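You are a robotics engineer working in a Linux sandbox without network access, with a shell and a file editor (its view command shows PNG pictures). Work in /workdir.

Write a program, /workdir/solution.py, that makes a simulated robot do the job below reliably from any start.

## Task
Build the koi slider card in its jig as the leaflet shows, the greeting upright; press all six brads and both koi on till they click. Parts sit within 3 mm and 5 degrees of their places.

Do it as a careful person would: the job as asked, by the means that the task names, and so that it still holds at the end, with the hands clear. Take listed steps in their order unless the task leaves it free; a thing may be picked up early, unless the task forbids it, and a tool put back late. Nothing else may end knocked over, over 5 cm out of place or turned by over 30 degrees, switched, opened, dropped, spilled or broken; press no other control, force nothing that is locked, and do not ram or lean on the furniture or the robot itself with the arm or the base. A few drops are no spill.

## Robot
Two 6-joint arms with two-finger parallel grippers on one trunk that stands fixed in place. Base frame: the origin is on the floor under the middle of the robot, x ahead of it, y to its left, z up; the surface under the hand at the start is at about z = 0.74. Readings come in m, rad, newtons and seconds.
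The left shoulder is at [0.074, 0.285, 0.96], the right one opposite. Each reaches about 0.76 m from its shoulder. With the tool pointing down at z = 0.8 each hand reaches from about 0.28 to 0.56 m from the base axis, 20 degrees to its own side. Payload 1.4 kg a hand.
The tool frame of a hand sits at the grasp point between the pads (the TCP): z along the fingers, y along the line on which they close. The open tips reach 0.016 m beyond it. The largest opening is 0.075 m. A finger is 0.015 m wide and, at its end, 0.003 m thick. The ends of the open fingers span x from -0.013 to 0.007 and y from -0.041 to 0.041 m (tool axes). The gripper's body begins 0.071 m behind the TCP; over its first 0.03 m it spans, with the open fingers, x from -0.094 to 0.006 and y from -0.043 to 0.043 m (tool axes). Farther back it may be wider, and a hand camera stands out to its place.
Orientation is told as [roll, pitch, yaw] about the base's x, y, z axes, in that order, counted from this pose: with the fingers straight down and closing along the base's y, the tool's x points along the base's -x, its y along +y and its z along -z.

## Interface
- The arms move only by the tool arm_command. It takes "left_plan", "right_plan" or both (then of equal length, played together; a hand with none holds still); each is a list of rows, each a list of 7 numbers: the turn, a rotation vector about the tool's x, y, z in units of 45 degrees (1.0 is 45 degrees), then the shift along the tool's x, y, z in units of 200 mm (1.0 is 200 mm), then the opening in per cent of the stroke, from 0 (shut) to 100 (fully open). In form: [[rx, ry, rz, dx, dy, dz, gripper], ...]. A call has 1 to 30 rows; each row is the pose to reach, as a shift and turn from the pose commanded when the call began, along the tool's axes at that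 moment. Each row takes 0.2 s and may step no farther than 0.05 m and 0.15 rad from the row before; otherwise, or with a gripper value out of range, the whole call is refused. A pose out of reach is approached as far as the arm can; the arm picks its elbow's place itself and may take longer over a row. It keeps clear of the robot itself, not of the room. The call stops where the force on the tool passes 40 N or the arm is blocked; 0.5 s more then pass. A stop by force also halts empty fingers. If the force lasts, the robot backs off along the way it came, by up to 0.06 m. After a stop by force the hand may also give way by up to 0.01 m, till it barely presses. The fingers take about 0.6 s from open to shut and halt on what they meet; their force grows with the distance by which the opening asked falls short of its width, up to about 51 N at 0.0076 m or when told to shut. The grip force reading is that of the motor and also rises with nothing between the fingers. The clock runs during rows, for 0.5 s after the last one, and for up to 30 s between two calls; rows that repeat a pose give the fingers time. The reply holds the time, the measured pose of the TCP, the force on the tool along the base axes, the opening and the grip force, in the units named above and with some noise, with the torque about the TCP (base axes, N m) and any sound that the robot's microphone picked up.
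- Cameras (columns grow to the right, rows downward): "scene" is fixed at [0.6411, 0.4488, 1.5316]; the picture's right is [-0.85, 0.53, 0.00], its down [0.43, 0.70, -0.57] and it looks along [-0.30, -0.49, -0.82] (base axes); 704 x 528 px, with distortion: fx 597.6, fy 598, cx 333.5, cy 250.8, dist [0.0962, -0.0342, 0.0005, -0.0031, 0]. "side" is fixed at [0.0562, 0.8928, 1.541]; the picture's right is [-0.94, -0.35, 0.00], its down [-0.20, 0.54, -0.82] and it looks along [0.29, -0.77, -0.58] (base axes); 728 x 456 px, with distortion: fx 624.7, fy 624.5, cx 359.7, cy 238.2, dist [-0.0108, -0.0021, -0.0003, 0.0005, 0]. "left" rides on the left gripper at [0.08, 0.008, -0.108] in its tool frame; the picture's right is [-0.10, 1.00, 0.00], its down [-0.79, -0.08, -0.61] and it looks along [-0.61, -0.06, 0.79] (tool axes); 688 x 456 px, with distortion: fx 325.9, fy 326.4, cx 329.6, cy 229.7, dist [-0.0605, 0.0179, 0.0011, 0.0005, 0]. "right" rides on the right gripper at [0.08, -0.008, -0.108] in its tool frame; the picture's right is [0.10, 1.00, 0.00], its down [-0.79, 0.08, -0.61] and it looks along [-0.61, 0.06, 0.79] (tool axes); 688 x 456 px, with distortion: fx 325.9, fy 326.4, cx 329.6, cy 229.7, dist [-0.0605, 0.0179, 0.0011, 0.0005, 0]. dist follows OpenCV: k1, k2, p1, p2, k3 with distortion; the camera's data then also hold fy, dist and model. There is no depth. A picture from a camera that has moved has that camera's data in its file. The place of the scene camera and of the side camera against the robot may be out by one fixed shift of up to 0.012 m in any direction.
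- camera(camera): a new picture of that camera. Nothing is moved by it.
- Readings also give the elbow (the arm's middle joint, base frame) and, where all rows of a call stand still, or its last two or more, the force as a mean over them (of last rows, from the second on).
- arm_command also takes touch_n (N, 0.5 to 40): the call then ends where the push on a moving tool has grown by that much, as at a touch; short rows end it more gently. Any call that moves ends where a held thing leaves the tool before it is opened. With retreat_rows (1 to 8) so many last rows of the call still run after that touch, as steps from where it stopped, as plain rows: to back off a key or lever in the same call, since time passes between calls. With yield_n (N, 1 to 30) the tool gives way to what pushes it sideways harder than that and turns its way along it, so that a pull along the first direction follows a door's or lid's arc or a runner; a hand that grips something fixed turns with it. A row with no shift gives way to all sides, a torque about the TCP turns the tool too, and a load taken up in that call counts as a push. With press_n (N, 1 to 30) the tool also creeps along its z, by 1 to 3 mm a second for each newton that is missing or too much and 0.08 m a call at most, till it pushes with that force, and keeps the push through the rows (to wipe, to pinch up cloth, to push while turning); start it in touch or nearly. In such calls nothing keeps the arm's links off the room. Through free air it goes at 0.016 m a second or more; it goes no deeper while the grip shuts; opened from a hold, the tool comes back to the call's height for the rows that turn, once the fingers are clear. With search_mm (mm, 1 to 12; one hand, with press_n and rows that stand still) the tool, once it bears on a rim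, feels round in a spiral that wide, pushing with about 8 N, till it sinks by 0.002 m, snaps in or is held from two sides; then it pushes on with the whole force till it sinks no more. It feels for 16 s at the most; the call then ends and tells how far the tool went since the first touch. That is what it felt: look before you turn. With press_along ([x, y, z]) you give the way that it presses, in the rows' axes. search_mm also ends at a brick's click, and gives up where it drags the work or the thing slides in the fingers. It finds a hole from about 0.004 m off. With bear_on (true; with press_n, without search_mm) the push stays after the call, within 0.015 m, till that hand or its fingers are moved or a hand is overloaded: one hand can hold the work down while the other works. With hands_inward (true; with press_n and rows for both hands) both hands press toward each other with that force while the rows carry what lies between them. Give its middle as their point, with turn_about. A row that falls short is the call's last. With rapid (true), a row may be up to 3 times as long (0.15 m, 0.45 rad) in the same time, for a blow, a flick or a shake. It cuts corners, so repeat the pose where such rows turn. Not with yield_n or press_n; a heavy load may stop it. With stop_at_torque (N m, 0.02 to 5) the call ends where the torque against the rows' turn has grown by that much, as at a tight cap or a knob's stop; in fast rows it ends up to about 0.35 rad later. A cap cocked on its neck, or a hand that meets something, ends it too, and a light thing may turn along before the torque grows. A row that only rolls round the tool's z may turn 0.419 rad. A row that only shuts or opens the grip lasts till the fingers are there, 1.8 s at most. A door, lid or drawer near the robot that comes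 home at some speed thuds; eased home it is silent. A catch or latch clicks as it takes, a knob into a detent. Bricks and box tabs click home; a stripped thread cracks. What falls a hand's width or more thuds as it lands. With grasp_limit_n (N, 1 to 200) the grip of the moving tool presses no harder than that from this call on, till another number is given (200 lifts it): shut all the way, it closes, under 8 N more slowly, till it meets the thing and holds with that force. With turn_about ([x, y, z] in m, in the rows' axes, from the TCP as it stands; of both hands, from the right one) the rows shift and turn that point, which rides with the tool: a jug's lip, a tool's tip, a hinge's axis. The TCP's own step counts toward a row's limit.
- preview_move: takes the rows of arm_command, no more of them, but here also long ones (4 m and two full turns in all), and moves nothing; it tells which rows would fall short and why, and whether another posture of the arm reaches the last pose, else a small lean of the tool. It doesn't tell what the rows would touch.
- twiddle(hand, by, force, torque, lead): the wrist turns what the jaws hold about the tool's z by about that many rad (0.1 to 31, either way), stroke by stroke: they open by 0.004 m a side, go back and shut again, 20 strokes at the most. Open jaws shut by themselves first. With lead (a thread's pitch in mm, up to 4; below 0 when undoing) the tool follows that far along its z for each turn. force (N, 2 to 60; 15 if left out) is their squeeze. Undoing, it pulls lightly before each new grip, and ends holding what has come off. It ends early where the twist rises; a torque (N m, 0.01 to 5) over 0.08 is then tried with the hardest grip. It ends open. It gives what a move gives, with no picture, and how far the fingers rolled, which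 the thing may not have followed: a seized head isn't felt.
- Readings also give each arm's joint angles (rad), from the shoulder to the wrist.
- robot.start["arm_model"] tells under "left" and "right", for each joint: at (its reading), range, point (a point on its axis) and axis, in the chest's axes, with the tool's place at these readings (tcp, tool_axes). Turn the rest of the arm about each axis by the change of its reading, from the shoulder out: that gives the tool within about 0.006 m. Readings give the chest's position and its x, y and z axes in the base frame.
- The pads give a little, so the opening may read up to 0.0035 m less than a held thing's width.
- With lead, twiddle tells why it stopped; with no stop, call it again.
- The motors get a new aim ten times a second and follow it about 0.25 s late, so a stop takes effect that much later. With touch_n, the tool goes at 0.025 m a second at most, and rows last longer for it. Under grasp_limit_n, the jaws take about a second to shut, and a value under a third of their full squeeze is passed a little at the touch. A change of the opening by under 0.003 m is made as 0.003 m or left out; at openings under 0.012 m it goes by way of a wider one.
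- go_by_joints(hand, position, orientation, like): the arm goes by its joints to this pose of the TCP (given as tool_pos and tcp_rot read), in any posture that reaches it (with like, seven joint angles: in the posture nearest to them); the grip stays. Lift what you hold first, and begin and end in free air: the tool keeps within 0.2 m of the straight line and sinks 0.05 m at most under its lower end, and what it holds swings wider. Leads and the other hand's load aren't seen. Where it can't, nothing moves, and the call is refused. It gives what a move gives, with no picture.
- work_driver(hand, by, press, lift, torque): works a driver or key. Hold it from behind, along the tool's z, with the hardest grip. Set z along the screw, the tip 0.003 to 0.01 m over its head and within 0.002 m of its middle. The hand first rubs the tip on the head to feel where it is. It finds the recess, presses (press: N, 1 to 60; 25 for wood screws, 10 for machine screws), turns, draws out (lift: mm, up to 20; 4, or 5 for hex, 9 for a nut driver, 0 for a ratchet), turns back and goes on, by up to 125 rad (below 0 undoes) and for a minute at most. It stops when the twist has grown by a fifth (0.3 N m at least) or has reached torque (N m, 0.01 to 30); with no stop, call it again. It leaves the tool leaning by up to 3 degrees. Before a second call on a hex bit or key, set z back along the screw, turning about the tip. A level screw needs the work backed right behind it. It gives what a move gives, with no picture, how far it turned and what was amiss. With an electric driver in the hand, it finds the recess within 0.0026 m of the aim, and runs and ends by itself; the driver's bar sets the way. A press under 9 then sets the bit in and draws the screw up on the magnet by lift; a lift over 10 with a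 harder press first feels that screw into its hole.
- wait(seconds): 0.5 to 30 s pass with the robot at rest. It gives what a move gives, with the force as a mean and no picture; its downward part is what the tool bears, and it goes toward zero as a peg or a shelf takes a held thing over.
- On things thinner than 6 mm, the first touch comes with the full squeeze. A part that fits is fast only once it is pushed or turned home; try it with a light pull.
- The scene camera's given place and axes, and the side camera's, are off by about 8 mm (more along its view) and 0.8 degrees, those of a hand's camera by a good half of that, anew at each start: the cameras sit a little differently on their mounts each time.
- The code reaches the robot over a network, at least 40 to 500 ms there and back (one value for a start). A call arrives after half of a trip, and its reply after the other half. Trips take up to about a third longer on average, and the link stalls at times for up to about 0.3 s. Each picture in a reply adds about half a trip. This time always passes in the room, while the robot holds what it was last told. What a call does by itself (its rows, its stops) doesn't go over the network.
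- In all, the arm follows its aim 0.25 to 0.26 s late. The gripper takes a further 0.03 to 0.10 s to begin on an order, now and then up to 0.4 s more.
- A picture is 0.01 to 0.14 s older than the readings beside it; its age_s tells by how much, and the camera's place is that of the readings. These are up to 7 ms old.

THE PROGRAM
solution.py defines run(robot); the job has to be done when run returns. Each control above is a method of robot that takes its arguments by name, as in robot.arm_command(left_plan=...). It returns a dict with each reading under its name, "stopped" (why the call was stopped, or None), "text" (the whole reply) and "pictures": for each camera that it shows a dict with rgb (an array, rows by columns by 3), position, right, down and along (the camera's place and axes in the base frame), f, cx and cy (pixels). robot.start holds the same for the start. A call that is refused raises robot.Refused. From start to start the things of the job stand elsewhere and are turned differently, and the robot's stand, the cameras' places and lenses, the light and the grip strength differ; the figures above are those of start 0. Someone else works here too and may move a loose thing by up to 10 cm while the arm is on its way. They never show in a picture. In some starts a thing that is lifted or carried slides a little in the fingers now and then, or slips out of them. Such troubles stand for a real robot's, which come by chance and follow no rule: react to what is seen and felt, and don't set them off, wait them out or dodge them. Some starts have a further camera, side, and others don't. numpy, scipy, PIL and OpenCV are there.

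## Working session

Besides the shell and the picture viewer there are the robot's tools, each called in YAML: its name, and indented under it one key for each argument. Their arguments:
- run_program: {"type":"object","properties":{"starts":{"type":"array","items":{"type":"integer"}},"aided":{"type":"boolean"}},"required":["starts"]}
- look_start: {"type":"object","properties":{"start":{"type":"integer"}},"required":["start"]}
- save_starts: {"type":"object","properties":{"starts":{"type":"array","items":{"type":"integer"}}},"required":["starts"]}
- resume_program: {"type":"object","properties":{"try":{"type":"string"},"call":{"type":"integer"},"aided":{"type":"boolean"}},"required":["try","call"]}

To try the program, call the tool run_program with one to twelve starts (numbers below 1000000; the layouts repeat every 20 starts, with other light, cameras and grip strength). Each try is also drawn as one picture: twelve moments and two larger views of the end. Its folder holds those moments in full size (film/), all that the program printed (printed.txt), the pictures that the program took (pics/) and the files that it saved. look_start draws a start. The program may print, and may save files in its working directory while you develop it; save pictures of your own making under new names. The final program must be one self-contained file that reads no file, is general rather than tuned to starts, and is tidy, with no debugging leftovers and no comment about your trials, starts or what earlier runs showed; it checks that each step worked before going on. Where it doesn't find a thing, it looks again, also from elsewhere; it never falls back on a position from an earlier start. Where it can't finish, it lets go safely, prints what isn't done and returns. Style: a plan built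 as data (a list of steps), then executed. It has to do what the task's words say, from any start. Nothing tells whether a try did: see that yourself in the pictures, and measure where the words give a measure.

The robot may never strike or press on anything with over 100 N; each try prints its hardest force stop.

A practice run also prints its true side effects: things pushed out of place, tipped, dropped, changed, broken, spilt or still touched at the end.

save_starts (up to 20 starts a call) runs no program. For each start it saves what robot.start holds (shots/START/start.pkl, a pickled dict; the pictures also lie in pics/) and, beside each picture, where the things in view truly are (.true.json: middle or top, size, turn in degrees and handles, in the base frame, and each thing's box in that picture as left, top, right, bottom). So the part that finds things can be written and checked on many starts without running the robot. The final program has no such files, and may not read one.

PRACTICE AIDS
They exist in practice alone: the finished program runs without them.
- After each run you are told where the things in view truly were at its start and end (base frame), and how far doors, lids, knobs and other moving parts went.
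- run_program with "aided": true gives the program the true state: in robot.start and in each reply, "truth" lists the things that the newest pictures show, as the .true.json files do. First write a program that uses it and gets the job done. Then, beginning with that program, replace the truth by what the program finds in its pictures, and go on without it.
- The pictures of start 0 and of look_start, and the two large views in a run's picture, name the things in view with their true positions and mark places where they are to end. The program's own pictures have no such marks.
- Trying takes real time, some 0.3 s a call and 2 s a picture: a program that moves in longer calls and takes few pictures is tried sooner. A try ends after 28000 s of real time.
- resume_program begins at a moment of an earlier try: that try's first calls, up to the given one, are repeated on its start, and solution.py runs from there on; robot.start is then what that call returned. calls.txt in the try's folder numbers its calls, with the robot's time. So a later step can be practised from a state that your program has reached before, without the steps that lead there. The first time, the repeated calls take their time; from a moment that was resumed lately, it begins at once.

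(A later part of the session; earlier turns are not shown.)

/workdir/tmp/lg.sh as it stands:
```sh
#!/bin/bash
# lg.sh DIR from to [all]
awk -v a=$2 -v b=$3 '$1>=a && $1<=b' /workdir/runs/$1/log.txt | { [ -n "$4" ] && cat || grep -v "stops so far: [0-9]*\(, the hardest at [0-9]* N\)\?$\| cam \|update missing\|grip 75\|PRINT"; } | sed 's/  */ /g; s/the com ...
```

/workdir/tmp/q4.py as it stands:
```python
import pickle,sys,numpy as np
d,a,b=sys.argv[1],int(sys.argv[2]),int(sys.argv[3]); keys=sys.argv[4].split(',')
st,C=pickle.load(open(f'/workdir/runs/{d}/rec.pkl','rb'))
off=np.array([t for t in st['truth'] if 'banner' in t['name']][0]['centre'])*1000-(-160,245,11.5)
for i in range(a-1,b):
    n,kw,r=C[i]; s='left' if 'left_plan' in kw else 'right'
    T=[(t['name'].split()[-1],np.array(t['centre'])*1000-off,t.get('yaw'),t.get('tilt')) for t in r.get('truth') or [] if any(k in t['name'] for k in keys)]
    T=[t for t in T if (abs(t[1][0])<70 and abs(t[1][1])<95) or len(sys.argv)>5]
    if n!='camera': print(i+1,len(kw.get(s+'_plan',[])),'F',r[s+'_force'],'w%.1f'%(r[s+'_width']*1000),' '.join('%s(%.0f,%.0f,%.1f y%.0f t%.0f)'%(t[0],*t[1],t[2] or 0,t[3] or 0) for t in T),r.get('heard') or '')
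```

run_program:
  starts: [253,266,271,272,273,274,275,276,277,278,279,280]
  aided: true

```text
start 253: the program ran to its end; ended at 1308 s after 895 calls; force stops 0; side effects: none; picture: runs/048_start253/film.png
truly, at the start (base frame, m): black spacer strip middle [0.559, -0.1, 0.761], turned -90.0 degrees; black spacer strip middle [0.511, -0.1, 0.761], turned -90.0 degrees; black spacer strip middle [0.463, -0.1, 0.761], turned -90.0 degrees; mint green inked band middle [0.472, 0.39, 0.76], turned -90.0 degrees; teal inked band middle [0.397, 0.39, 0.76], turned -90.0 degrees; blue inked band middle [0.547, 0.39, 0.76], turned -90.0 degrees; greeting banner middle [0.327, 0.39, 0.76], turned -90.0 degrees; lily pad middle [0.327, -0.045, 0.76], turned -90.0 degrees; white slider middle [0.37, 0.185, 0.755], turned -90.0 degrees; lily pad middle [0.327, -0.145, 0.76], turned -90.0 degrees; white slider middle [0.375, 0.236, 0.755], turned 152.0 degrees; orange koi middle [0.397, -0.042, 0.761], turned -90.0 degrees; orange koi middle [0.397, -0.142, 0.761], turned -90.0 degrees; gold brad middle [0.6, 0.329, 0.745], turned 76.0 degrees; gold brad middle [0.311, 0.035, 0.754], turned -46.0 degrees; gold brad middle [0.358, -0.085, 0.754], turned 174.0 degrees
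truly, at the end (base frame, m): black spacer strip middle [0.442, 0.145, 0.754], turned -90.0 degrees; black spacer strip middle [0.487, 0.145, 0.754], turned -90.0 degrees; black spacer strip middle [0.532, 0.144, 0.754], turned -90.0 degrees; mint green inked band middle [0.531, 0.144, 0.757], turned -90.0 degrees; teal inked band middle [0.487, 0.144, 0.757], turned -90.0 degrees; blue inked band middle [0.443, 0.144, 0.757], turned -90.0 degrees; greeting banner middle [0.443, 0.144, 0.76], turned -90.0 degrees; lily pad middle [0.531, 0.219, 0.76], turned -86.0 degrees; white slider middle [0.51, 0.145, 0.758], turned -30.0 degrees; lily pad middle [0.531, 0.071, 0.76], turned -90.0 degrees; white slider middle [0.465, 0.144, 0.758], turned 152.0 degrees; orange koi middle [0.51, 0.147, 0.764], turned -91.0 degrees; orange koi middle [0.465, 0.147, 0.764], turned -91.0 degrees; gold brad middle [0.443, 0.219, 0.768], turned 60.0 degrees; gold brad middle [0.531, 0.219, 0.768], turned 59.0 degrees; gold brad middle [0.487, 0.219, 0.765], turned 128.0 degrees

start 266: the program ran to its end; ended at 1716 s after 1099 calls; force stops 0; side effects: none; picture: runs/048_start266/film.png
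truly, at the start (base frame, m): black spacer strip middle [0.659, -0.15, 0.761], turned -90.0 degrees; black spacer strip middle [0.611, -0.15, 0.761], turned -90.0 degrees; black spacer strip middle [0.563, -0.15, 0.761], turned -90.0 degrees; mint green inked band middle [0.572, 0.34, 0.76], turned -90.0 degrees; teal inked band middle [0.497, 0.34, 0.76], turned -90.0 degrees; blue inked band middle [0.647, 0.34, 0.76], turned -90.0 degrees; greeting banner middle [0.427, 0.34, 0.76], turned -90.0 degrees; lily pad middle [0.427, -0.095, 0.76], turned -90.0 degrees; white slider middle [0.474, 0.218, 0.755], turned 61.0 degrees; lily pad middle [0.427, -0.195, 0.76], turned -90.0 degrees; white slider middle [0.47, 0.055, 0.755], turned -90.0 degrees; orange koi middle [0.497, -0.092, 0.761], turned -90.0 degrees; orange koi middle [0.497, -0.192, 0.761], turned -90.0 degrees; gold brad middle [0.659, 0.217, 0.754], turned -29.0 degrees; gold brad middle [0.365, 0.376, 0.745], turned 147.0 degrees; gold brad middle [0.36, -0.004, 0.745], turned 1.0 degrees
truly, at the end (base frame, m): black spacer strip middle [0.543, 0.096, 0.754], turned -90.0 degrees; black spacer strip middle [0.588, 0.095, 0.754], turned -90.0 degrees; black spacer strip middle [0.632, 0.094, 0.754], turned -90.0 degrees; mint green inked band middle [0.632, 0.094, 0.757], turned -90.0 degrees; teal inked band middle [0.588, 0.095, 0.757], turned -90.0 degrees; blue inked band middle [0.543, 0.095, 0.757], turned -90.0 degrees; greeting banner middle [0.543, 0.095, 0.76], turned -90.0 degrees; lily pad middle [0.632, 0.168, 0.76], turned -88.0 degrees; white slider middle [0.564, 0.094, 0.758], turned 76.0 degrees; lily pad middle [0.632, 0.02, 0.76], turned -96.0 degrees; white slider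 middle [0.609, 0.096, 0.758], turned -75.0 degrees; orange koi middle [0.609, 0.098, 0.764], turned -90.0 degrees; orange koi middle [0.564, 0.097, 0.764], turned -89.0 degrees; gold brad middle [0.632, 0.021, 0.768], turned -59.0 degrees; gold brad middle [0.588, 0.021, 0.765], turned 117.0 degrees; gold brad middle [0.544, 0.169, 0.768], turned 76.0 degrees

start 271: the program ran to its end; ended at 1690 s after 914 calls; force stops 0; side effects: none; picture: runs/048_start271/film.png
truly, at the start (base frame, m): black spacer strip middle [0.609, -0.3, 0.761], turned -90.0 degrees; black spacer strip middle [0.561, -0.3, 0.761], turned -90.0 degrees; black spacer strip middle [0.513, -0.3, 0.761], turned -90.0 degrees; mint green inked band middle [0.522, 0.19, 0.76], turned -90.0 degrees; teal inked band middle [0.447, 0.19, 0.76], turned -90.0 degrees; blue inked band middle [0.597, 0.19, 0.76], turned -90.0 degrees; greeting banner middle [0.377, 0.19, 0.76], turned -90.0 degrees; lily pad middle [0.377, -0.245, 0.76], turned -90.0 degrees; white slider middle [0.42, -0.015, 0.755], turned -90.0 degrees; lily pad middle [0.377, -0.345, 0.76], turned -90.0 degrees; white slider middle [0.423, -0.125, 0.755], turned 96.0 degrees; orange koi middle [0.447, -0.242, 0.761], turned -90.0 degrees; orange koi middle [0.447, -0.342, 0.761], turned -90.0 degrees; gold brad middle [0.364, 0.031, 0.754], turned 139.0 degrees; gold brad middle [0.369, -0.198, 0.754], turned 54.0 degrees; gold brad middle [0.329, 0.06, 0.754], turned 67.0 degrees
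truly, at the end (base frame, m): black spacer strip middle [0.494, -0.055, 0.754], turned -90.0 degrees; black spacer strip middle [0.538, -0.054, 0.754], turned -90.0 degrees; black spacer strip middle [0.582, -0.055, 0.754], turned -90.0 degrees; mint green inked band middle [0.582, -0.055, 0.757], turned -90.0 degrees; teal inked band middle [0.538, -0.055, 0.757], turned -90.0 degrees; blue inked band middle [0.494, -0.055, 0.757], turned -90.0 degrees; greeting banner middle [0.494, -0.056, 0.76], turned -91.0 degrees; lily pad middle [0.582, 0.019, 0.76], turned -90.0 degrees; white slider middle [0.516, -0.055, 0.758], turned -135.0 degrees; lily pad middle [0.582, -0.129, 0.76], turned -92.0 degrees; white slider middle [0.56, -0.054, 0.758], turned 46.0 degrees; orange koi middle [0.559, -0.052, 0.764], turned -88.0 degrees; orange koi middle [0.516, -0.052, 0.764], turned -91.0 degrees; gold brad middle [0.582, 0.019, 0.768], turned 125.0 degrees; gold brad middle [0.582, -0.129, 0.768], turned 175.0 degrees; gold brad middle [0.538, -0.129, 0.765], turned 141.0 degrees

start 272: the program ran to its end; ended at 1808 s after 942 calls; force stops 0; side effects: none; picture: runs/048_start272/film.png
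truly, at the start (base frame, m): black spacer strip middle [0.559, -0.2, 0.761], turned -90.0 degrees; black spacer strip middle [0.511, -0.2, 0.761], turned -90.0 degrees; black spacer strip middle [0.463, -0.2, 0.761], turned -90.0 degrees; mint green inked band middle [0.472, 0.29, 0.76], turned -90.0 degrees; teal inked band middle [0.397, 0.29, 0.76], turned -90.0 degrees; blue inked band middle [0.547, 0.29, 0.76], turned -90.0 degrees; greeting banner middle [0.327, 0.29, 0.76], turned -90.0 degrees; lily pad middle [0.327, -0.145, 0.76], turned -90.0 degrees; white slider middle [0.391, 0.158, 0.755], turned 1.0 degrees; lily pad middle [0.327, -0.245, 0.76], turned -90.0 degrees; white slider middle [0.371, 0.117, 0.755], turned 75.0 degrees; orange koi middle [0.397, -0.142, 0.761], turned -90.0 degrees; orange koi middle [0.397, -0.242, 0.761], turned -90.0 degrees; gold brad middle [0.295, -0.015, 0.754], turned -146.0 degrees; gold brad middle [0.266, -0.169, 0.745], turned 38.0 degrees; gold brad middle [0.282, -0.063, 0.754], turned 31.0 degrees
truly, at the end (base frame, m): black spacer strip middle [0.443, 0.045, 0.754], turned -90.0 degrees; black spacer strip middle [0.488, 0.045, 0.754], turned -90.0 degrees; black spacer strip middle [0.532, 0.044, 0.754], turned -90.0 degrees; mint green inked band middle [0.532, 0.044, 0.757], turned -90.0 degrees; teal inked band middle [0.488, 0.045, 0.757], turned -90.0 degrees; blue inked band middle [0.444, 0.044, 0.757], turned -90.0 degrees; greeting banner middle [0.444, 0.044, 0.76], turned -90.0 degrees; lily pad middle [0.532, 0.119, 0.76], turned -96.0 degrees; white slider middle [0.509, 0.045, 0.758], turned -102.0 degrees; lily pad middle [0.531, -0.029, 0.76], turned -90.0 degrees; white slider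 middle [0.467, 0.045, 0.758], turned 16.0 degrees; orange koi middle [0.467, 0.047, 0.764], turned -89.0 degrees; orange koi middle [0.509, 0.047, 0.764], turned -88.0 degrees; gold brad middle [0.532, 0.119, 0.768], turned 155.0 degrees; gold brad middle [0.488, -0.029, 0.765], turned 171.0 degrees; gold brad middle [0.488, 0.119, 0.765], turned 46.0 degrees

start 273: the program ran to its end; ended at 1381 s after 872 calls; force stops 0; side effects: none; picture: runs/048_start273/film.png
truly, at the start (base frame, m): black spacer strip middle [0.559, -0.1, 0.761], turned -90.0 degrees; black spacer strip middle [0.511, -0.1, 0.761], turned -90.0 degrees; black spacer strip middle [0.463, -0.1, 0.761], turned -90.0 degrees; mint green inked band middle [0.472, 0.39, 0.76], turned -90.0 degrees; teal inked band middle [0.397, 0.39, 0.76], turned -90.0 degrees; blue inked band middle [0.547, 0.39, 0.76], turned -90.0 degrees; greeting banner middle [0.327, 0.39, 0.76], turned -90.0 degrees; lily pad middle [0.327, -0.045, 0.76], turned -90.0 degrees; white slider middle [0.37, 0.185, 0.755], turned -90.0 degrees; lily pad middle [0.327, -0.145, 0.76], turned -90.0 degrees; white slider middle [0.375, 0.236, 0.755], turned 152.0 degrees; orange koi middle [0.397, -0.042, 0.761], turned -90.0 degrees; orange koi middle [0.397, -0.142, 0.761], turned -90.0 degrees; gold brad middle [0.6, 0.329, 0.745], turned 76.0 degrees; gold brad middle [0.311, 0.035, 0.754], turned -46.0 degrees; gold brad middle [0.358, -0.085, 0.754], turned 173.0 degrees
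truly, at the end (base frame, m): black spacer strip middle [0.444, 0.144, 0.754], turned -89.0 degrees; black spacer strip middle [0.532, 0.145, 0.754], turned -90.0 degrees; mint green inked band middle [0.531, 0.145, 0.757], turned -90.0 degrees; teal inked band middle [0.487, 0.144, 0.757], turned -90.0 degrees; blue inked band middle [0.444, 0.145, 0.757], turned -90.0 degrees; greeting banner middle [0.444, 0.145, 0.76], turned -90.0 degrees; lily pad middle [0.531, 0.219, 0.76], turned -92.0 degrees; white slider middle [0.51, 0.145, 0.758], turned -165.0 degrees; lily pad middle [0.531, 0.071, 0.76], turned -90.0 degrees; white slider middle [0.465, 0.144, 0.758], turned 152.0 degrees; orange koi middle [0.51, 0.147, 0.764], turned -90.0 degrees; orange koi middle [0.465, 0.147, 0.764], turned -90.0 degrees; gold brad middle [0.444, 0.219, 0.768], turned 60.0 degrees; gold brad middle [0.532, 0.219, 0.768], turned 59.0 degrees; gold brad middle [0.488, 0.219, 0.765], turned 128.0 degrees; gold brad middle [0.532, 0.071, 0.768], turned -139.0 degrees

start 274: the program ran to its end; ended at 1458 s after 907 calls; force stops 0; side effects: none; picture: runs/048_start274/film.png
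truly, at the start (base frame, m): black spacer strip middle [0.509, -0.3, 0.761], turned -90.0 degrees; black spacer strip middle [0.461, -0.3, 0.761], turned -90.0 degrees; black spacer strip middle [0.413, -0.3, 0.761], turned -90.0 degrees; mint green inked band middle [0.422, 0.19, 0.76], turned -90.0 degrees; teal inked band middle [0.347, 0.19, 0.76], turned -90.0 degrees; blue inked band middle [0.497, 0.19, 0.76], turned -90.0 degrees; greeting banner middle [0.277, 0.19, 0.76], turned -90.0 degrees; lily pad middle [0.277, -0.245, 0.76], turned -90.0 degrees; white slider middle [0.336, 0.022, 0.755], turned -60.0 degrees; lily pad middle [0.277, -0.345, 0.76], turned -90.0 degrees; white slider middle [0.32, -0.095, 0.755], turned -90.0 degrees; orange koi middle [0.347, -0.242, 0.761], turned -90.0 degrees; orange koi middle [0.347, -0.342, 0.761], turned -90.0 degrees; gold brad middle [0.205, 0.003, 0.745], turned 17.0 degrees; gold brad middle [0.229, -0.061, 0.754], turned -74.0 degrees; gold brad middle [0.33, -0.179, 0.754], turned 6.0 degrees
truly, at the end (base frame, m): black spacer strip middle [0.393, -0.054, 0.754], turned -89.0 degrees; black spacer strip middle [0.437, -0.055, 0.754], turned -90.0 degrees; black spacer strip middle [0.481, -0.054, 0.754], turned -90.0 degrees; mint green inked band middle [0.48, -0.055, 0.757], turned -90.0 degrees; teal inked band middle [0.436, -0.055, 0.757], turned -90.0 degrees; blue inked band middle [0.392, -0.056, 0.757], turned -90.0 degrees; greeting banner middle [0.393, -0.055, 0.76], turned -90.0 degrees; lily pad middle [0.48, 0.019, 0.76], turned -90.0 degrees; white slider middle [0.46, -0.055, 0.758], turned -14.0 degrees; lily pad middle [0.481, -0.129, 0.76], turned -89.0 degrees; white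 slider middle [0.415, -0.054, 0.758], turned -104.0 degrees; orange koi middle [0.415, -0.052, 0.764], turned -89.0 degrees; orange koi middle [0.46, -0.052, 0.764], turned -91.0 degrees; gold brad middle [0.393, -0.129, 0.768], turned 33.0 degrees; gold brad middle [0.393, 0.019, 0.768], turned -164.0 degrees; gold brad middle [0.481, -0.129, 0.768], turned -23.0 degrees
solution.py:1852: UserWarning: Gimbal lock detected. Setting third angle to zero since it is not possible to uniquely determine all angles.
  return parts and next_move(self, parts, seat)

start 275: the program ran to its end; ended at 1640 s after 868 calls; force stops 0; side effects: none; picture: runs/048_start275/film.png
truly, at the start (base frame, m): black spacer strip middle [0.509, -0.3, 0.761], turned -90.0 degrees; black spacer strip middle [0.461, -0.3, 0.761], turned -90.0 degrees; black spacer strip middle [0.413, -0.3, 0.761], turned -90.0 degrees; mint green inked band middle [0.422, 0.19, 0.76], turned -90.0 degrees; teal inked band middle [0.347, 0.19, 0.76], turned -90.0 degrees; blue inked band middle [0.497, 0.19, 0.76], turned -90.0 degrees; greeting banner middle [0.277, 0.19, 0.76], turned -90.0 degrees; lily pad middle [0.277, -0.245, 0.76], turned -90.0 degrees; white slider middle [0.334, 0.027, 0.755], turned -177.0 degrees; lily pad middle [0.277, -0.345, 0.76], turned -90.0 degrees; white slider middle [0.337, -0.072, 0.755], turned 94.0 degrees; orange koi middle [0.347, -0.242, 0.761], turned -90.0 degrees; orange koi middle [0.347, -0.342, 0.761], turned -90.0 degrees; gold brad middle [0.306, 0.064, 0.754], turned 4.0 degrees; gold brad middle [0.3, -0.014, 0.754], turned 149.0 degrees; gold brad middle [0.211, -0.046, 0.747], turned 91.0 degrees
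truly, at the end (base frame, m): black spacer strip middle [0.393, -0.054, 0.754], turned -90.0 degrees; black spacer strip middle [0.438, -0.054, 0.754], turned -90.0 degrees; black spacer strip middle [0.482, -0.054, 0.754], turned -90.0 degrees; mint green inked band middle [0.482, -0.055, 0.757], turned -90.0 degrees; teal inked band middle [0.438, -0.055, 0.757], turned -90.0 degrees; blue inked band middle [0.394, -0.055, 0.757], turned -90.0 degrees; greeting banner middle [0.393, -0.055, 0.76], turned -90.0 degrees; lily pad middle [0.482, -0.128, 0.76], turned -91.0 degrees; white slider middle [0.417, -0.053, 0.758], turned 152.0 degrees; lily pad middle [0.482, 0.019, 0.76], turned -89.0 degrees; white slider middle [0.459, -0.054, 0.758], turned 64.0 degrees; orange koi middle [0.417, -0.05, 0.764], turned -90.0 degrees; orange koi middle [0.459, -0.051, 0.764], turned -91.0 degrees; gold brad middle [0.481, 0.02, 0.768], turned -85.0 degrees; gold brad middle [0.437, 0.02, 0.765], turned 59.0 degrees; gold brad middle [0.393, -0.128, 0.768], turned -29.0 degrees

start 276: the program ran to its end; ended at 1345 s after 839 calls; force stops 0; side effects: none; picture: runs/048_start276/film.png
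truly, at the start (base frame, m): black spacer strip middle [0.609, -0.2, 0.761], turned -90.0 degrees; black spacer strip middle [0.561, -0.2, 0.761], turned -90.0 degrees; black spacer strip middle [0.513, -0.2, 0.761], turned -90.0 degrees; mint green inked band middle [0.522, 0.29, 0.76], turned -90.0 degrees; teal inked band middle [0.447, 0.29, 0.76], turned -90.0 degrees; blue inked band middle [0.597, 0.29, 0.76], turned -90.0 degrees; greeting banner middle [0.377, 0.29, 0.76], turned -90.0 degrees; lily pad middle [0.377, -0.145, 0.76], turned -90.0 degrees; white slider middle [0.431, 0.137, 0.755], turned 4.0 degrees; lily pad middle [0.377, -0.245, 0.76], turned -90.0 degrees; white slider middle [0.42, 0.005, 0.755], turned -90.0 degrees; orange koi middle [0.447, -0.142, 0.761], turned -90.0 degrees; orange koi middle [0.447, -0.242, 0.761], turned -90.0 degrees; gold brad middle [0.382, 0.008, 0.754], turned 173.0 degrees; gold brad middle [0.428, -0.06, 0.754], turned -146.0 degrees; gold brad middle [0.599, -0.081, 0.754], turned 172.0 degrees
truly, at the end (base frame, m): black spacer strip middle [0.494, 0.045, 0.754], turned -90.0 degrees; black spacer strip middle [0.537, 0.046, 0.754], turned -90.0 degrees; black spacer strip middle [0.582, 0.045, 0.754], turned -90.0 degrees; mint green inked band middle [0.582, 0.045, 0.757], turned -90.0 degrees; teal inked band middle [0.537, 0.045, 0.757], turned -90.0 degrees; blue inked band middle [0.493, 0.045, 0.757], turned -90.0 degrees; greeting banner middle [0.493, 0.046, 0.76], turned -90.0 degrees; lily pad middle [0.582, 0.12, 0.76], turned -90.0 degrees; white slider middle [0.558, 0.047, 0.758], turned 35.0 degrees; lily pad middle [0.582, -0.028, 0.76], turned -97.0 degrees; white slider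 middle [0.516, 0.047, 0.758], turned 105.0 degrees; orange koi middle [0.516, 0.049, 0.764], turned -91.0 degrees; orange koi middle [0.558, 0.049, 0.764], turned -90.0 degrees; gold brad middle [0.538, 0.119, 0.765], turned 98.0 degrees; gold brad middle [0.582, -0.029, 0.768], turned -145.0 degrees; gold brad middle [0.494, -0.029, 0.768], turned -172.0 degrees

start 277: the program ran to its end; ended at 1256 s after 853 calls; force stops 0; side effects: none; picture: runs/048_start277/film.png
truly, at the start (base frame, m): black spacer strip middle [0.559, -0.1, 0.761], turned -90.0 degrees; black spacer strip middle [0.511, -0.1, 0.761], turned -90.0 degrees; black spacer strip middle [0.463, -0.1, 0.761], turned -90.0 degrees; mint green inked band middle [0.472, 0.39, 0.76], turned -90.0 degrees; teal inked band middle [0.397, 0.39, 0.76], turned -90.0 degrees; blue inked band middle [0.547, 0.39, 0.76], turned -90.0 degrees; greeting banner middle [0.327, 0.39, 0.76], turned -90.0 degrees; lily pad middle [0.327, -0.045, 0.76], turned -90.0 degrees; white slider middle [0.377, 0.259, 0.755], turned 159.0 degrees; lily pad middle [0.327, -0.145, 0.76], turned -90.0 degrees; white slider middle [0.38, 0.2, 0.755], turned 20.0 degrees; orange koi middle [0.397, -0.042, 0.761], turned -90.0 degrees; orange koi middle [0.397, -0.142, 0.761], turned -90.0 degrees; gold brad middle [0.265, 0.445, 0.745], turned 126.0 degrees; gold brad middle [0.6, 0.134, 0.745], turned 14.0 degrees; gold brad middle [0.263, 0.292, 0.745], turned 45.0 degrees
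truly, at the end (base frame, m): black spacer strip middle [0.442, 0.144, 0.754], turned -90.0 degrees; black spacer strip middle [0.487, 0.146, 0.754], turned -90.0 degrees; black spacer strip middle [0.531, 0.146, 0.754], turned -90.0 degrees; mint green inked band middle [0.531, 0.145, 0.757], turned -90.0 degrees; teal inked band middle [0.486, 0.146, 0.757], turned -90.0 degrees; blue inked band middle [0.443, 0.145, 0.757], turned -90.0 degrees; greeting banner middle [0.443, 0.144, 0.76], turned -90.0 degrees; lily pad middle [0.53, 0.219, 0.76], turned -90.0 degrees; white slider middle [0.508, 0.146, 0.758], turned 97.0 degrees; lily pad middle [0.53, 0.071, 0.76], turned -86.0 degrees; white slider middle [0.465, 0.146, 0.758], turned 6.0 degrees; orange koi middle [0.508, 0.149, 0.764], turned -91.0 degrees; orange koi middle [0.465, 0.148, 0.764], turned -90.0 degrees; gold brad middle [0.443, 0.219, 0.768], turned 112.0 degrees; gold brad middle [0.487, 0.219, 0.765], turned -1.0 degrees; gold brad middle [0.531, 0.071, 0.768], turned -89.0 degrees

start 278: the program ran to its end; ended at 1454 s after 847 calls; force stops 0; side effects: none; picture: runs/048_start278/film.png
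truly, at the start (base frame, m): black spacer strip middle [0.509, -0.3, 0.761], turned -90.0 degrees; black spacer strip middle [0.461, -0.3, 0.761], turned -90.0 degrees; black spacer strip middle [0.413, -0.3, 0.761], turned -90.0 degrees; mint green inked band middle [0.422, 0.19, 0.76], turned -90.0 degrees; teal inked band middle [0.347, 0.19, 0.76], turned -90.0 degrees; blue inked band middle [0.497, 0.19, 0.76], turned -90.0 degrees; greeting banner middle [0.277, 0.19, 0.76], turned -90.0 degrees; lily pad middle [0.277, -0.245, 0.76], turned -90.0 degrees; white slider middle [0.33, 0.044, 0.755], turned -132.0 degrees; lily pad middle [0.277, -0.345, 0.76], turned -90.0 degrees; white slider middle [0.32, -0.095, 0.755], turned -90.0 degrees; orange koi middle [0.347, -0.242, 0.761], turned -90.0 degrees; orange koi middle [0.347, -0.342, 0.761], turned -90.0 degrees; gold brad middle [0.235, 0.224, 0.754], turned 127.0 degrees; gold brad middle [0.219, 0.107, 0.748], turned 111.0 degrees; gold brad middle [0.278, -0.07, 0.754], turned 76.0 degrees
truly, at the end (base frame, m): black spacer strip middle [0.392, -0.056, 0.754], turned -90.0 degrees; black spacer strip middle [0.481, -0.054, 0.754], turned -90.0 degrees; black spacer strip middle [0.438, -0.054, 0.754], turned -90.0 degrees; mint green inked band middle [0.482, -0.055, 0.757], turned -90.0 degrees; teal inked band middle [0.438, -0.055, 0.757], turned -90.0 degrees; blue inked band middle [0.393, -0.056, 0.757], turned -90.0 degrees; greeting banner middle [0.392, -0.055, 0.76], turned -90.0 degrees; lily pad middle [0.481, 0.019, 0.76], turned -89.0 degrees; white slider middle [0.46, -0.053, 0.758], turned 155.0 degrees; lily pad middle [0.481, -0.128, 0.76], turned -89.0 degrees; white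 slider middle [0.414, -0.053, 0.758], turned -89.0 degrees; orange koi middle [0.46, -0.051, 0.764], turned -89.0 degrees; orange koi middle [0.414, -0.051, 0.764], turned -90.0 degrees; gold brad middle [0.393, 0.019, 0.768], turned 5.0 degrees; gold brad middle [0.393, -0.129, 0.768], turned -66.0 degrees; gold brad middle [0.481, 0.019, 0.768], turned 16.0 degrees

start 279: the program ran to its end; ended at 1425 s after 922 calls; force stops 0; side effects: none; picture: runs/048_start279/film.png
truly, at the start (base frame, m): black spacer strip middle [0.559, -0.15, 0.761], turned -90.0 degrees; black spacer strip middle [0.511, -0.15, 0.761], turned -90.0 degrees; black spacer strip middle [0.463, -0.15, 0.761], turned -90.0 degrees; mint green inked band middle [0.472, 0.34, 0.76], turned -90.0 degrees; teal inked band middle [0.397, 0.34, 0.76], turned -90.0 degrees; blue inked band middle [0.547, 0.34, 0.76], turned -90.0 degrees; greeting banner middle [0.327, 0.34, 0.76], turned -90.0 degrees; lily pad middle [0.327, -0.095, 0.76], turned -90.0 degrees; white slider middle [0.378, 0.154, 0.755], turned 34.0 degrees; lily pad middle [0.327, -0.195, 0.76], turned -90.0 degrees; white slider middle [0.392, 0.201, 0.755], turned -176.0 degrees; orange koi middle [0.397, -0.092, 0.761], turned -90.0 degrees; orange koi middle [0.397, -0.192, 0.761], turned -90.0 degrees; gold brad middle [0.284, 0.241, 0.754], turned -124.0 degrees; gold brad middle [0.256, 0.092, 0.745], turned -47.0 degrees; gold brad middle [0.58, 0.048, 0.754], turned -46.0 degrees
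truly, at the end (base frame, m): black spacer strip middle [0.442, 0.095, 0.754], turned -90.0 degrees; black spacer strip middle [0.487, 0.095, 0.754], turned -90.0 degrees; black spacer strip middle [0.531, 0.095, 0.754], turned -90.0 degrees; mint green inked band middle [0.531, 0.094, 0.757], turned -90.0 degrees; teal inked band middle [0.487, 0.096, 0.757], turned -90.0 degrees; blue inked band middle [0.442, 0.096, 0.757], turned -90.0 degrees; greeting banner middle [0.442, 0.095, 0.76], turned -90.0 degrees; lily pad middle [0.531, 0.169, 0.76], turned -84.0 degrees; white slider middle [0.463, 0.096, 0.758], turned 63.0 degrees; lily pad middle [0.531, 0.022, 0.76], turned -90.0 degrees; white slider middle [0.508, 0.096, 0.758], turned 78.0 degrees; orange koi middle [0.508, 0.098, 0.764], turned -88.0 degrees; orange koi middle [0.463, 0.099, 0.764], turned -90.0 degrees; gold brad middle [0.531, 0.169, 0.768], turned -34.0 degrees; gold brad middle [0.443, 0.021, 0.768], turned 136.0 degrees; gold brad middle [0.443, 0.169, 0.768], turned -31.0 degrees

start 280: the program ran to its end; ended at 1745 s after 1093 calls; force stops 0; side effects: none; picture: runs/048_start280/film.png
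truly, at the start (base frame, m): black spacer strip middle [0.559, -0.3, 0.761], turned -90.0 degrees; black spacer strip middle [0.511, -0.3, 0.761], turned -90.0 degrees; black spacer strip middle [0.463, -0.3, 0.761], turned -90.0 degrees; mint green inked band middle [0.472, 0.19, 0.76], turned -90.0 degrees; teal inked band middle [0.397, 0.19, 0.76], turned -90.0 degrees; blue inked band middle [0.547, 0.19, 0.76], turned -90.0 degrees; greeting banner middle [0.327, 0.19, 0.76], turned -90.0 degrees; lily pad middle [0.327, -0.245, 0.76], turned -90.0 degrees; white slider middle [0.383, -0.036, 0.755], turned -130.0 degrees; lily pad middle [0.327, -0.345, 0.76], turned -90.0 degrees; white slider middle [0.382, 0.015, 0.755], turned 57.0 degrees; orange koi middle [0.397, -0.242, 0.761], turned -90.0 degrees; orange koi middle [0.397, -0.342, 0.761], turned -90.0 degrees; gold brad middle [0.39, -0.174, 0.754], turned -125.0 degrees; gold brad middle [0.598, 0.039, 0.745], turned -145.0 degrees; gold brad middle [0.313, -0.137, 0.754], turned -117.0 degrees
truly, at the end (base frame, m): black spacer strip middle [0.443, -0.054, 0.754], turned -90.0 degrees; black spacer strip middle [0.487, -0.054, 0.754], turned -90.0 degrees; black spacer strip middle [0.532, -0.054, 0.754], turned -90.0 degrees; mint green inked band middle [0.531, -0.054, 0.757], turned -90.0 degrees; teal inked band middle [0.487, -0.055, 0.757], turned -90.0 degrees; blue inked band middle [0.443, -0.055, 0.757], turned -90.0 degrees; greeting banner middle [0.443, -0.054, 0.76], turned -90.0 degrees; lily pad middle [0.532, 0.02, 0.76], turned -90.0 degrees; white slider middle [0.508, -0.054, 0.758], turned -86.0 degrees; lily pad middle [0.532, -0.128, 0.76], turned -91.0 degrees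; white slider middle [0.464, -0.054, 0.758], turned 131.0 degrees; orange koi middle [0.464, -0.051, 0.764], turned -91.0 degrees; orange koi middle [0.508, -0.052, 0.764], turned -91.0 degrees; gold brad middle [0.531, -0.129, 0.768], turned -20.0 degrees; gold brad middle [0.443, -0.129, 0.768], turned 155.0 degrees; gold brad middle [0.531, 0.019, 0.768], turned -87.0 degrees
```

```bash
cd /workdir/runs; for d in 048_*; do echo "== $d"; grep -h "PRINT\|Traceback" $d/log.txt | cut -c1-140; grep -c "snap\|click" $d/log.txt; tail -1 $d/log.txt; done
```

```text
== 048_start253
464 PRINT press brad on the far right pin: the brad is not where it was
8
895 cpu 142 real 1452
== 048_start266
461 PRINT lay banner on the near pins: the banner is not where it was
8
1099 cpu 283 real 1737
== 048_start271
8
914 cpu 233 real 1665
== 048_start272
8
942 cpu 157 real 1669
== 048_start273
8
872 cpu 145 real 1464
== 048_start274
650 PRINT press brad on the near right pin: the brad is not where it was
8
907 cpu 115 real 1462
== 048_start275
8
868 cpu 118 real 1554
== 048_start276
8
839 cpu 172 real 1535
== 048_start277
8
853 cpu 134 real 1408
== 048_start278
8
847 cpu 110 real 1456
== 048_start279
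8
922 cpu 143 real 1492
== 048_start280
495 PRINT press brad on the far right pin: the brad is not where it was
624 PRINT press brad on the middle left pin: the brad does not click
804 PRINT press brad on the near left pin: the brad is not where it was
9
1093 cpu 223 real 1718
```

View /workdir/runs/048_start280/film.png

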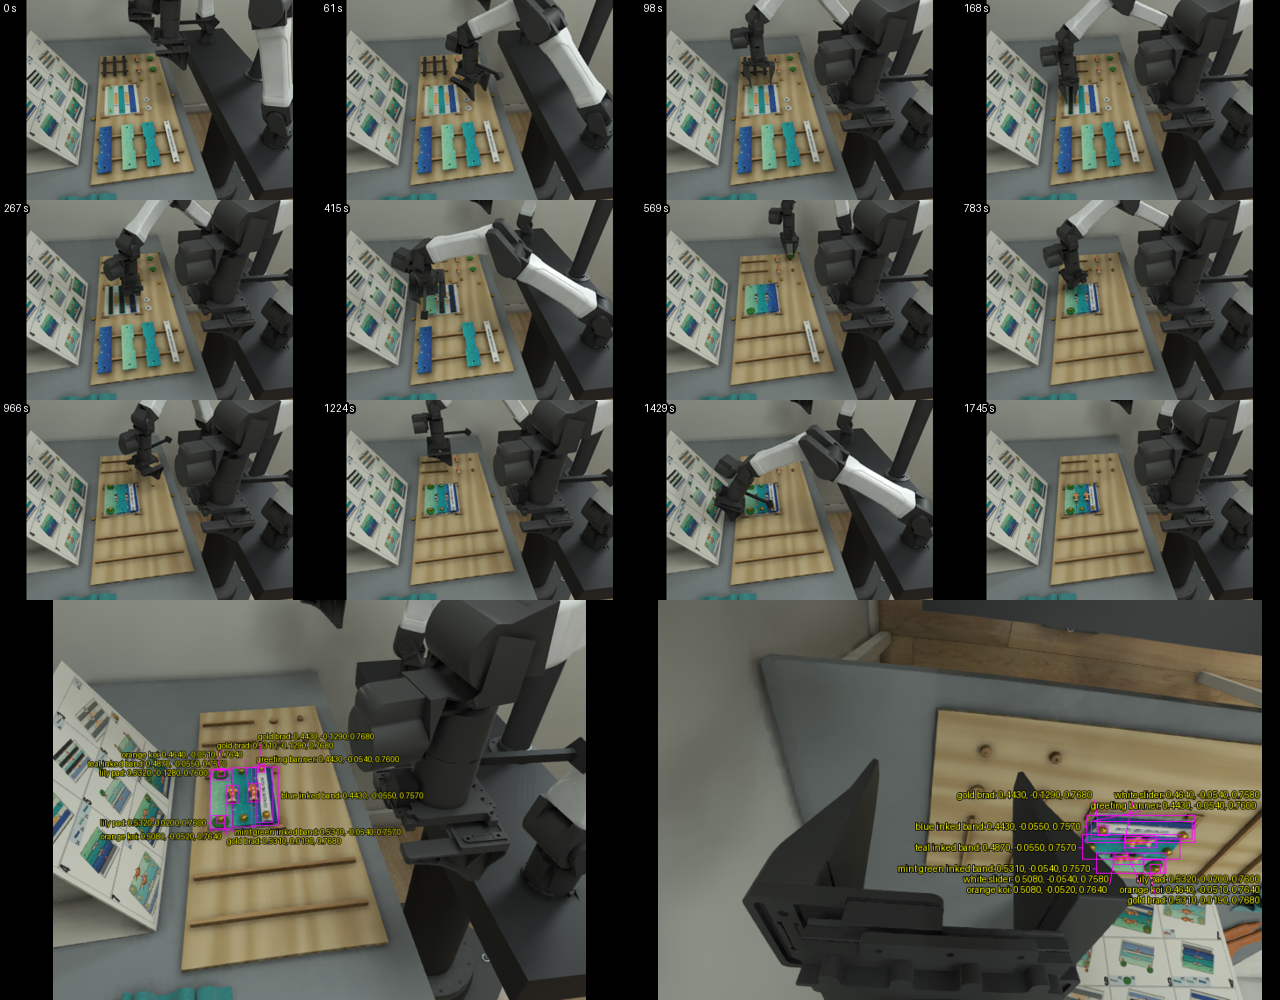

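```bash
cd /workdir/tmp; ./lg.sh 048_start280 560 720 | grep -v "lower left\|grip [0-9]" | cut -c1-170 | head -60; echo ......; ./lg.sh 048_start253 450 530 | grep "===\|####\|snap\|known" | cut -c1-170
```

```text
563 fit brad seen 28 sup 0.25 [-219.1 -369.9 -8.1 0 0 0] mv [0.2 -0.7 -0.1 0 0 0] 
567 fit brad seen 29 sup 0.14 [2.2 72.7 45.2 -0.3 -0.1 119.6] mv [0.3 -0.1 -0.2 0 0 0] 
567 fit brad seen 29 sup 0.28 [2.8 72.2 44.2 -0.3 -0.1 119.6] mv [0.9 -0.6 -1.1 0 0 0] 
571 fit brad seen 29 sup 0.17 [-0.7 73.1 27.1 0.1 0 120] mv [-0.1 -0.2 0 0 0 0] 
571 fit brad seen 29 sup 0.17 [-0.7 73.1 27.4 0.1 0 120] mv [0 -0.2 0.3 0 0 0] 
584 fit brad seen 28 sup 0.18 [-1.1 72 32.3 0.6 0.4 119.9] mv [0 -0.1 0 0 0 0] 
584 fit brad seen 27 sup 0.19 [-0.7 71.8 31.8 0.6 0.4 119.9] mv [0.4 -0.4 -0.5 0 0 0] 
587 fit brad seen 26 sup 0.19 [-0.1 74.6 29.1 -0.2 0 120] mv [0 -0.1 0 0 0 0] 
587 fit brad seen 24 sup 0.25 [0 74.4 29.2 -0.2 0 120] mv [0.2 -0.3 0 0 0 0] 
602 fit brad seen 25 sup 0.24 [-0.2 71.9 32.8 0.5 0.6 119.8] mv [0.1 -0.2 0 0 0 0] 
602 fit brad seen 23 sup 0.30 [0.1 71.6 32.6 0.5 0.6 119.8] mv [0.4 -0.5 -0.2 0 0 0] 
605 fit brad seen 21 sup 0.24 [-0.9 73.7 29.6 -0.1 0.1 120.1] mv [0 -0.2 0 0 0 0] 
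605 fit brad seen 22 sup 0.27 [-0.7 73.6 29.4 -0.1 0.1 120.1] mv [0.3 -0.3 -0.2 0 0 0] 
620 press 16 F [-1.0, -0.4, 1.3] tool [-5.2 72.1 34.6 0.5 21.3 150.1] w 12.7
621 press 21 F [1.3, 2.5, 2.5] tool [-7.7 72.4 34.2 0.7 21.3 150.4] w 12.7
622 press 26 F [-1.5, -2.7, 1.1] tool [-11.6 71 30.5 1.3 20.6 150.6] w 13.0
623 press 30 F [0.3, 1.2, 1.9] tool [-15.3 72.1 27.2 1.7 20.3 151.2] w 13.0
628 fit brad seen 22 sup 0.36 [-141.4 -69.6 41.5 -0.2 0.1 45.5] mv [-0.1 -0.2 -0.1 0 0 0] 
628 fit brad seen 24 sup 0.38 [-141.6 -69.9 41.3 -0.2 0.1 45.5] mv [-0.2 -0.5 -0.3 0 0 0] 
636 fit brad seen 20 sup 0.45 [-140 -70.2 13.7 0.1 0.2 44.9] mv [0 -0.2 -0.1 0 0 0] 
636 fit brad seen 23 sup 0.43 [-140.1 -70.3 13.5 0.1 0.2 44.9] mv [-0.1 -0.3 -0.3 0 0 0] 
644 === brad left at [-140 -70 0 0 0 45] SEAT cost 0.23 grip [-140 -70 18.7 0 0 45] seat [0 74 10 0 0 60] release [0 74 28.7 0 0 60] 2.0s
650 === brad left at [-143.1 -72 0 0 0 0] SEAT cost 0.23 grip [-143.1 -72 18.7 0 0 45] seat [0 74 10 0 0 15] release [0 74 28.7 0 0 60] 1.4s
654 fit brad seen 63 sup 0.87 [-142.8 -72.4 0 0 0 0] mv [0.3 -0.4 0 0 0 0] 
659 fit brad seen 63 sup 0.84 [-142.8 -72.1 -0.1 0 0 0] mv [0 0.3 0 0 0 0] 
666 fit brad seen 18 sup 0.56 [-142.9 -72.2 0.6 0 0 0] mv [-0.1 -0.1 -0.3 0 0 0] 
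670 fit brad seen 18 sup 0.61 [-1.9 73.2 43.5 0.2 -0.1 15.1] mv [0 0.1 -0.1 0 0 0] 
675 fit brad seen 14 sup 0.57 [0.4 74.6 28.3 0.2 0 15.1] mv [-0.1 -0.1 -0.3 0 0 0] 
688 fit brad seen 16 sup 0.69 [-0.9 75.1 32.2 0.1 0.6 14.9] mv [0 0 -0.1 0 0 0] 
691 fit brad seen 14 sup 0.79 [0.2 74.5 29.6 -0.2 0 15.2] mv [0 0 -0.1 0 0 0] 
708 >> heard: snap
708 press 16 F [0.7, -0.7, 3.1] tool [0.1 74 26.8 -0.3 0.2 59.4] w 12.4
712 ##### step 14 brad on the middle right pin
712 === brad right at [-52.9 -210.2 0 0 0 0] SET DOWN cost 0.46 grip [-54.2 -215 19 0 0 -105] seat [-140 -70 0 0 0 135] release [-135.7 -67.5 19 0 0 3
716 fit brad seen 46 sup 0.93 [-52.8 -209.7 -0.1 0 0 0] mv [0 0.5 -0.1 0 0 0] 
......
458 >> heard: snap
462 ##### step 12 brad on the far right pin
462 === brad left at [-191.3 -44.1 0 0 0 0] SEAT cost 0.23 grip [-188.6 -46.8 20.3 0 20 -45] seat [44 -74 13 0 0 -90] release [41.3 -76.7 33.3 0 20 -1
472 === brad left at [-104.8 2.1 0 0 0 0] SEAT cost 0.25 grip [-103.9 -1.6 20.3 0 20 -75] seat [44 -74 13 0 0 -60] release [41.3 -76.7 33.3 0 20 -135]
510 >> heard: snap
514 ##### step 13 brad on the middle left pin
514 === brad left at [-129.1 -230 0 0 0 0] SEAT cost 0.04 grip [-129.1 -230 18.7 0 0 30] seat [0 74 10 0 0 -45] release [0 74 28.7 0 0 -15] 0.3s
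```

```bash
cd /workdir/tmp; python3 q4.py 048_start280 585 640 brad all | cut -c1-200; grep -c "snap" ../runs/048_start280/log.txt; grep "snap" ../runs/048_start280/log.txt | cut -c1-120
```

```text
585 3 F [0.2, 1.2, -0.8] w13.0 brad(44,-74,19.5 y-20 t0) brad(111,94,-3.5 y-145 t0) brad(44,74,19.5 y-87 t0) 
586 3 F [0.2, 1.0, -0.3] w13.0 brad(44,-74,19.5 y-20 t0) brad(111,94,-3.5 y-145 t0) brad(44,74,19.5 y-87 t0) 
588 3 F [-1.2, -1.0, -1.3] w13.0 brad(44,-74,19.5 y-20 t0) brad(111,94,-3.5 y-145 t0) brad(44,74,19.5 y-87 t0) 
589 3 F [0.2, 1.3, 0.3] w13.0 brad(44,-74,19.5 y-20 t0) brad(111,94,-3.5 y-145 t0) brad(44,74,19.5 y-87 t0) 
590 3 F [0.6, 0.1, 0.4] w13.0 brad(44,-74,19.5 y-20 t0) brad(111,94,-3.5 y-145 t0) brad(44,74,19.5 y-87 t0) 
591 3 F [-1.0, 1.1, -0.9] w13.0 brad(44,-74,19.5 y-20 t0) brad(111,94,-3.5 y-145 t0) brad(44,74,19.5 y-87 t0) 
592 3 F [0.0, 0.3, -0.4] w13.0 brad(44,-74,19.5 y-20 t0) brad(111,94,-3.5 y-145 t0) brad(44,74,19.5 y-87 t0) 
593 3 F [-0.1, -0.4, 0.0] w13.0 brad(44,-74,19.5 y-20 t0) brad(111,94,-3.5 y-145 t0) brad(44,74,19.5 y-87 t0) 
594 3 F [-1.0, -0.9, -0.1] w13.0 brad(44,-74,19.5 y-20 t0) brad(111,94,-3.5 y-145 t0) brad(44,74,19.5 y-87 t0) 
595 3 F [-1.7, -0.5, -0.1] w13.0 brad(44,-74,19.5 y-20 t0) brad(111,94,-3.5 y-145 t0) brad(44,74,19.5 y-87 t0) 
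596 3 F [0.6, 0.9, 2.4] w13.0 brad(44,-74,19.5 y-20 t0) brad(111,94,-3.5 y-145 t0) brad(44,74,19.5 y-87 t0) 
597 3 F [-0.9, -1.7, 0.9] w13.0 brad(44,-74,19.5 y-20 t0) brad(111,94,-3.5 y-145 t0) brad(44,74,19.5 y-87 t0) 
598 3 F [-1.5, -1.5, 2.9] w13.0 brad(44,-74,19.5 y-20 t0) brad(111,94,-3.5 y-145 t0) brad(44,74,19.5 y-87 t0) 
599 3 F [-1.3, -0.4, 1.6] w13.0 brad(44,-74,19.5 y-20 t0) brad(111,94,-3.5 y-145 t0) brad(44,74,19.5 y-87 t0) 
600 3 F [-0.6, -0.9, 2.9] w13.0 brad(44,-74,19.5 y-20 t0) brad(111,94,-3.5 y-145 t0) brad(44,74,19.5 y-87 t0) 
601 10 F [0.4, 0.6, 0.3] w13.0 brad(44,-74,19.5 y-20 t0) brad(111,94,-3.5 y-145 t0) brad(44,74,19.5 y-87 t0) 
603 3 F [1.2, 1.8, -1.0] w13.0 brad(44,-74,19.5 y-20 t0) brad(111,94,-3.5 y-145 t0) brad(44,74,19.5 y-87 t0) 
604 3 F [1.3, 0.7, 0.3] w13.0 brad(44,-74,19.5 y-20 t0) brad(111,94,-3.5 y-145 t0) brad(44,74,19.5 y-87 t0) 
606 3 F [1.7, 0.8, -0.9] w13.0 brad(44,-74,19.5 y-20 t0) brad(111,94,-3.5 y-145 t0) brad(44,74,19.5 y-87 t0) 
607 3 F [-0.9, -0.1, -0.2] w13.0 brad(44,-74,19.5 y-20 t0) brad(111,94,-3.5 y-145 t0) brad(44,74,19.5 y-87 t0) 
608 3 F [-1.0, -2.3, 0.0] w13.0 brad(44,-74,19.5 y-20 t0) brad(111,94,-3.5 y-145 t0) brad(44,74,19.5 y-87 t0) 
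609 3 F [-1.2, 0.2, 0.5] w13.0 brad(44,-74,19.5 y-20 t0) brad(111,94,-3.5 y-145 t0) brad(44,74,19.5 y-87 t0) 
610 3 F [0.0, -0.7, 0.4] w13.0 brad(44,-74,19.5 y-20 t0) brad(111,94,-3.5 y-145 t0) brad(44,74,19.5 y-87 t0) 
611 3 F [-0.9, -1.1, 1.7] w13.0 brad(44,-74,19.5 y-20 t0) brad(111,94,-3.5 y-145 t0) brad(44,74,19.5 y-87 t0) 
612 3 F [-1.5, -1.2, -0.6] w13.0 brad(44,-74,19.5 y-20 t0) brad(111,94,-3.5 y-145 t0) brad(44,74,19.5 y-87 t0) 
613 3 F [1.0, -0.4, 0.5] w13.0 brad(44,-74,19.5 y-20 t0) brad(111,94,-3.5 y-145 t0) brad(44,74,19.5 y-87 t0) 
614 3 F [0.7, -1.0, 0.1] w13.0 brad(44,-74,19.5 y-20 t0) brad(111,94,-3.5 y-145 t0) brad(44,74,19.5 y-87 t0) 
615 3 F [-0.7, -0.5, 1.0] w13.0 brad(44,-74,19.5 y-20 t0) brad(111,94,-3.5 y-145 t0) brad(44,74,19.5 y-87 t0) 
616 3 F [0.9, 1.5, 2.3] w13.0 brad(44,-74,19.5 y-20 t0) brad(111,94,-3.5 y-145 t0) brad(44,74,19.5 y-87 t0) 
617 3 F [1.1, 0.6, 1.9] w13.0 brad(44,-74,19.5 y-20 t0) brad(111,94,-3.5 y-145 t0) brad(44,74,19.5 y-87 t0) 
618 3 F [-0.1, -0.3, 2.5] w13.0 brad(44,-74,19.5 y-20 t0) brad(111,94,-3.5 y-145 t0) brad(44,74,19.5 y-87 t0) 
619 1 F [0.7, 0.6, 3.1] w12.7 brad(44,-74,19.5 y-20 t0) brad(111,94,-3.5 y-145 t0) brad(44,74,19.5 y-87 t0) 
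620 25 F [-1.0, -0.4, 1.3] w12.7 brad(44,-74,19.5 y-20 t0) brad(111,94,-3.5 y-145 t0) brad(44,74,19.5 y-87 t0) 
621 25 F [1.3, 2.5, 2.5] w12.7 brad(44,-74,19.5 y-20 t0) brad(111,94,-3.5 y-145 t0) brad(44,74,19.5 y-87 t0) 
622 25 F [-1.5, -2.7, 1.1] w13.0 brad(44,-74,19.5 y-20 t0) brad(111,94,-3.5 y-145 t0) brad(44,74,19.5 y-87 t0) 
623 25 F [0.3, 1.2, 1.9] w13.0 brad(44,-74,19.5 y-20 t0) brad(111,94,-3.5 y-145 t0) brad(45,74,19.5 y-87 t0) 
624 3 F [2.7, 3.2, -1.5] w13.0 brad(44,-74,19.5 y-20 t0) brad(111,94,-3.5 y-145 t0) brad(45,74,19.5 y-87 t0) 
625 5 F [-0.5, 0.3, -0.5] w13.0 brad(44,-74,19.5 y-20 t0) brad(111,94,-3.5 y-145 t0) brad(45,74,19.5 y-87 t0) 
626 3 F [1.0, 0.3, -1.4] w13.0 brad(44,-74,19.5 y-20 t0) brad(111,94,-3.5 y-145 t0) brad(45,74,19.5 y-87 t0) 
627 14 F [0.7, 0.9, 0.1] w13.0 brad(44,-74,19.5 y-20 t0) brad(111,94,-3.5 y-145 t0) brad(45,74,19.5 y-87 t0) 
629 4 F [-0.4, -0.6, 0.2] w13.0 brad(44,-74,19.5 y-20 t0) brad(111,94,-3.5 y-145 t0) brad(45,74,19.5 y-87 t0) 
630 4 F [0.4, -0.4, 0.0] w13.0 brad(44,-74,19.5 y-20 t0) brad(111,94,-3.5 y-145 t0) brad(45,74,19.5 y-87 t0) 
631 4 F [-0.6, 0.4, 0.5] w13.0 brad(44,-74,19.5 y-20 t0) brad(111,94,-3.5 y-145 t0) brad(45,74,19.5 y-87 t0) 
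632 4 F [-0.3, -0.7, 0.4] w13.0 brad(44,-74,19.5 y-20 t0) brad(111,94,-3.5 y-145 t0) brad(45,74,19.5 y-87 t0) 
633 4 F [0.0, -0.6, 0.3] w12.7 brad(44,-74,19.5 y-20 t0) brad(111,94,-3.5 y-145 t0) brad(45,74,19.5 y-87 t0) 
634 4 F [0.3, -1.1, 0.8] w12.7 brad(44,-74,19.5 y-20 t0) brad(111,94,-3.5 y-145 t0) brad(45,74,19.5 y-87 t0) 
635 3 F [-1.0, -1.0, 0.1] w12.7 brad(44,-74,19.5 y-20 t0) brad(111,94,-3.5 y-145 t0) brad(45,74,19.5 y-87 t0) 
637 3 F [-0.1, -1.6, 0.7] w12.7 brad(44,-74,19.5 y-20 t0) brad(111,94,-3.5 y-145 t0) brad(45,74,19.5 y-87 t0) 
638 3 F [0.5, 0.4, 0.8] w12.7 brad(44,-74,19.5 y-20 t0) brad(111,94,-3.5 y-145 t0) brad(45,74,19.5 y-87 t0) 
639 3 F [0.5, 0.6, 0.1] w12.7 brad(44,-74,19.5 y-20 t0) brad(111,94,-3.5 y-145 t0) brad(45,74,19.5 y-87 t0) 
640 3 F [-0.2, 0.1, -0.3] w12.7 brad(44,-74,19.5 y-20 t0) brad(111,94,-3.5 y-145 t0) brad(45,74,19.5 y-87 t0) 
8
487    >> heard: snap
538    >> heard: snap
708    >> heard: snap
792    >> heard: snap
886    >> heard: snap
970    >> heard: snap
1020    >> heard: snap
1071    >> heard: snap
```

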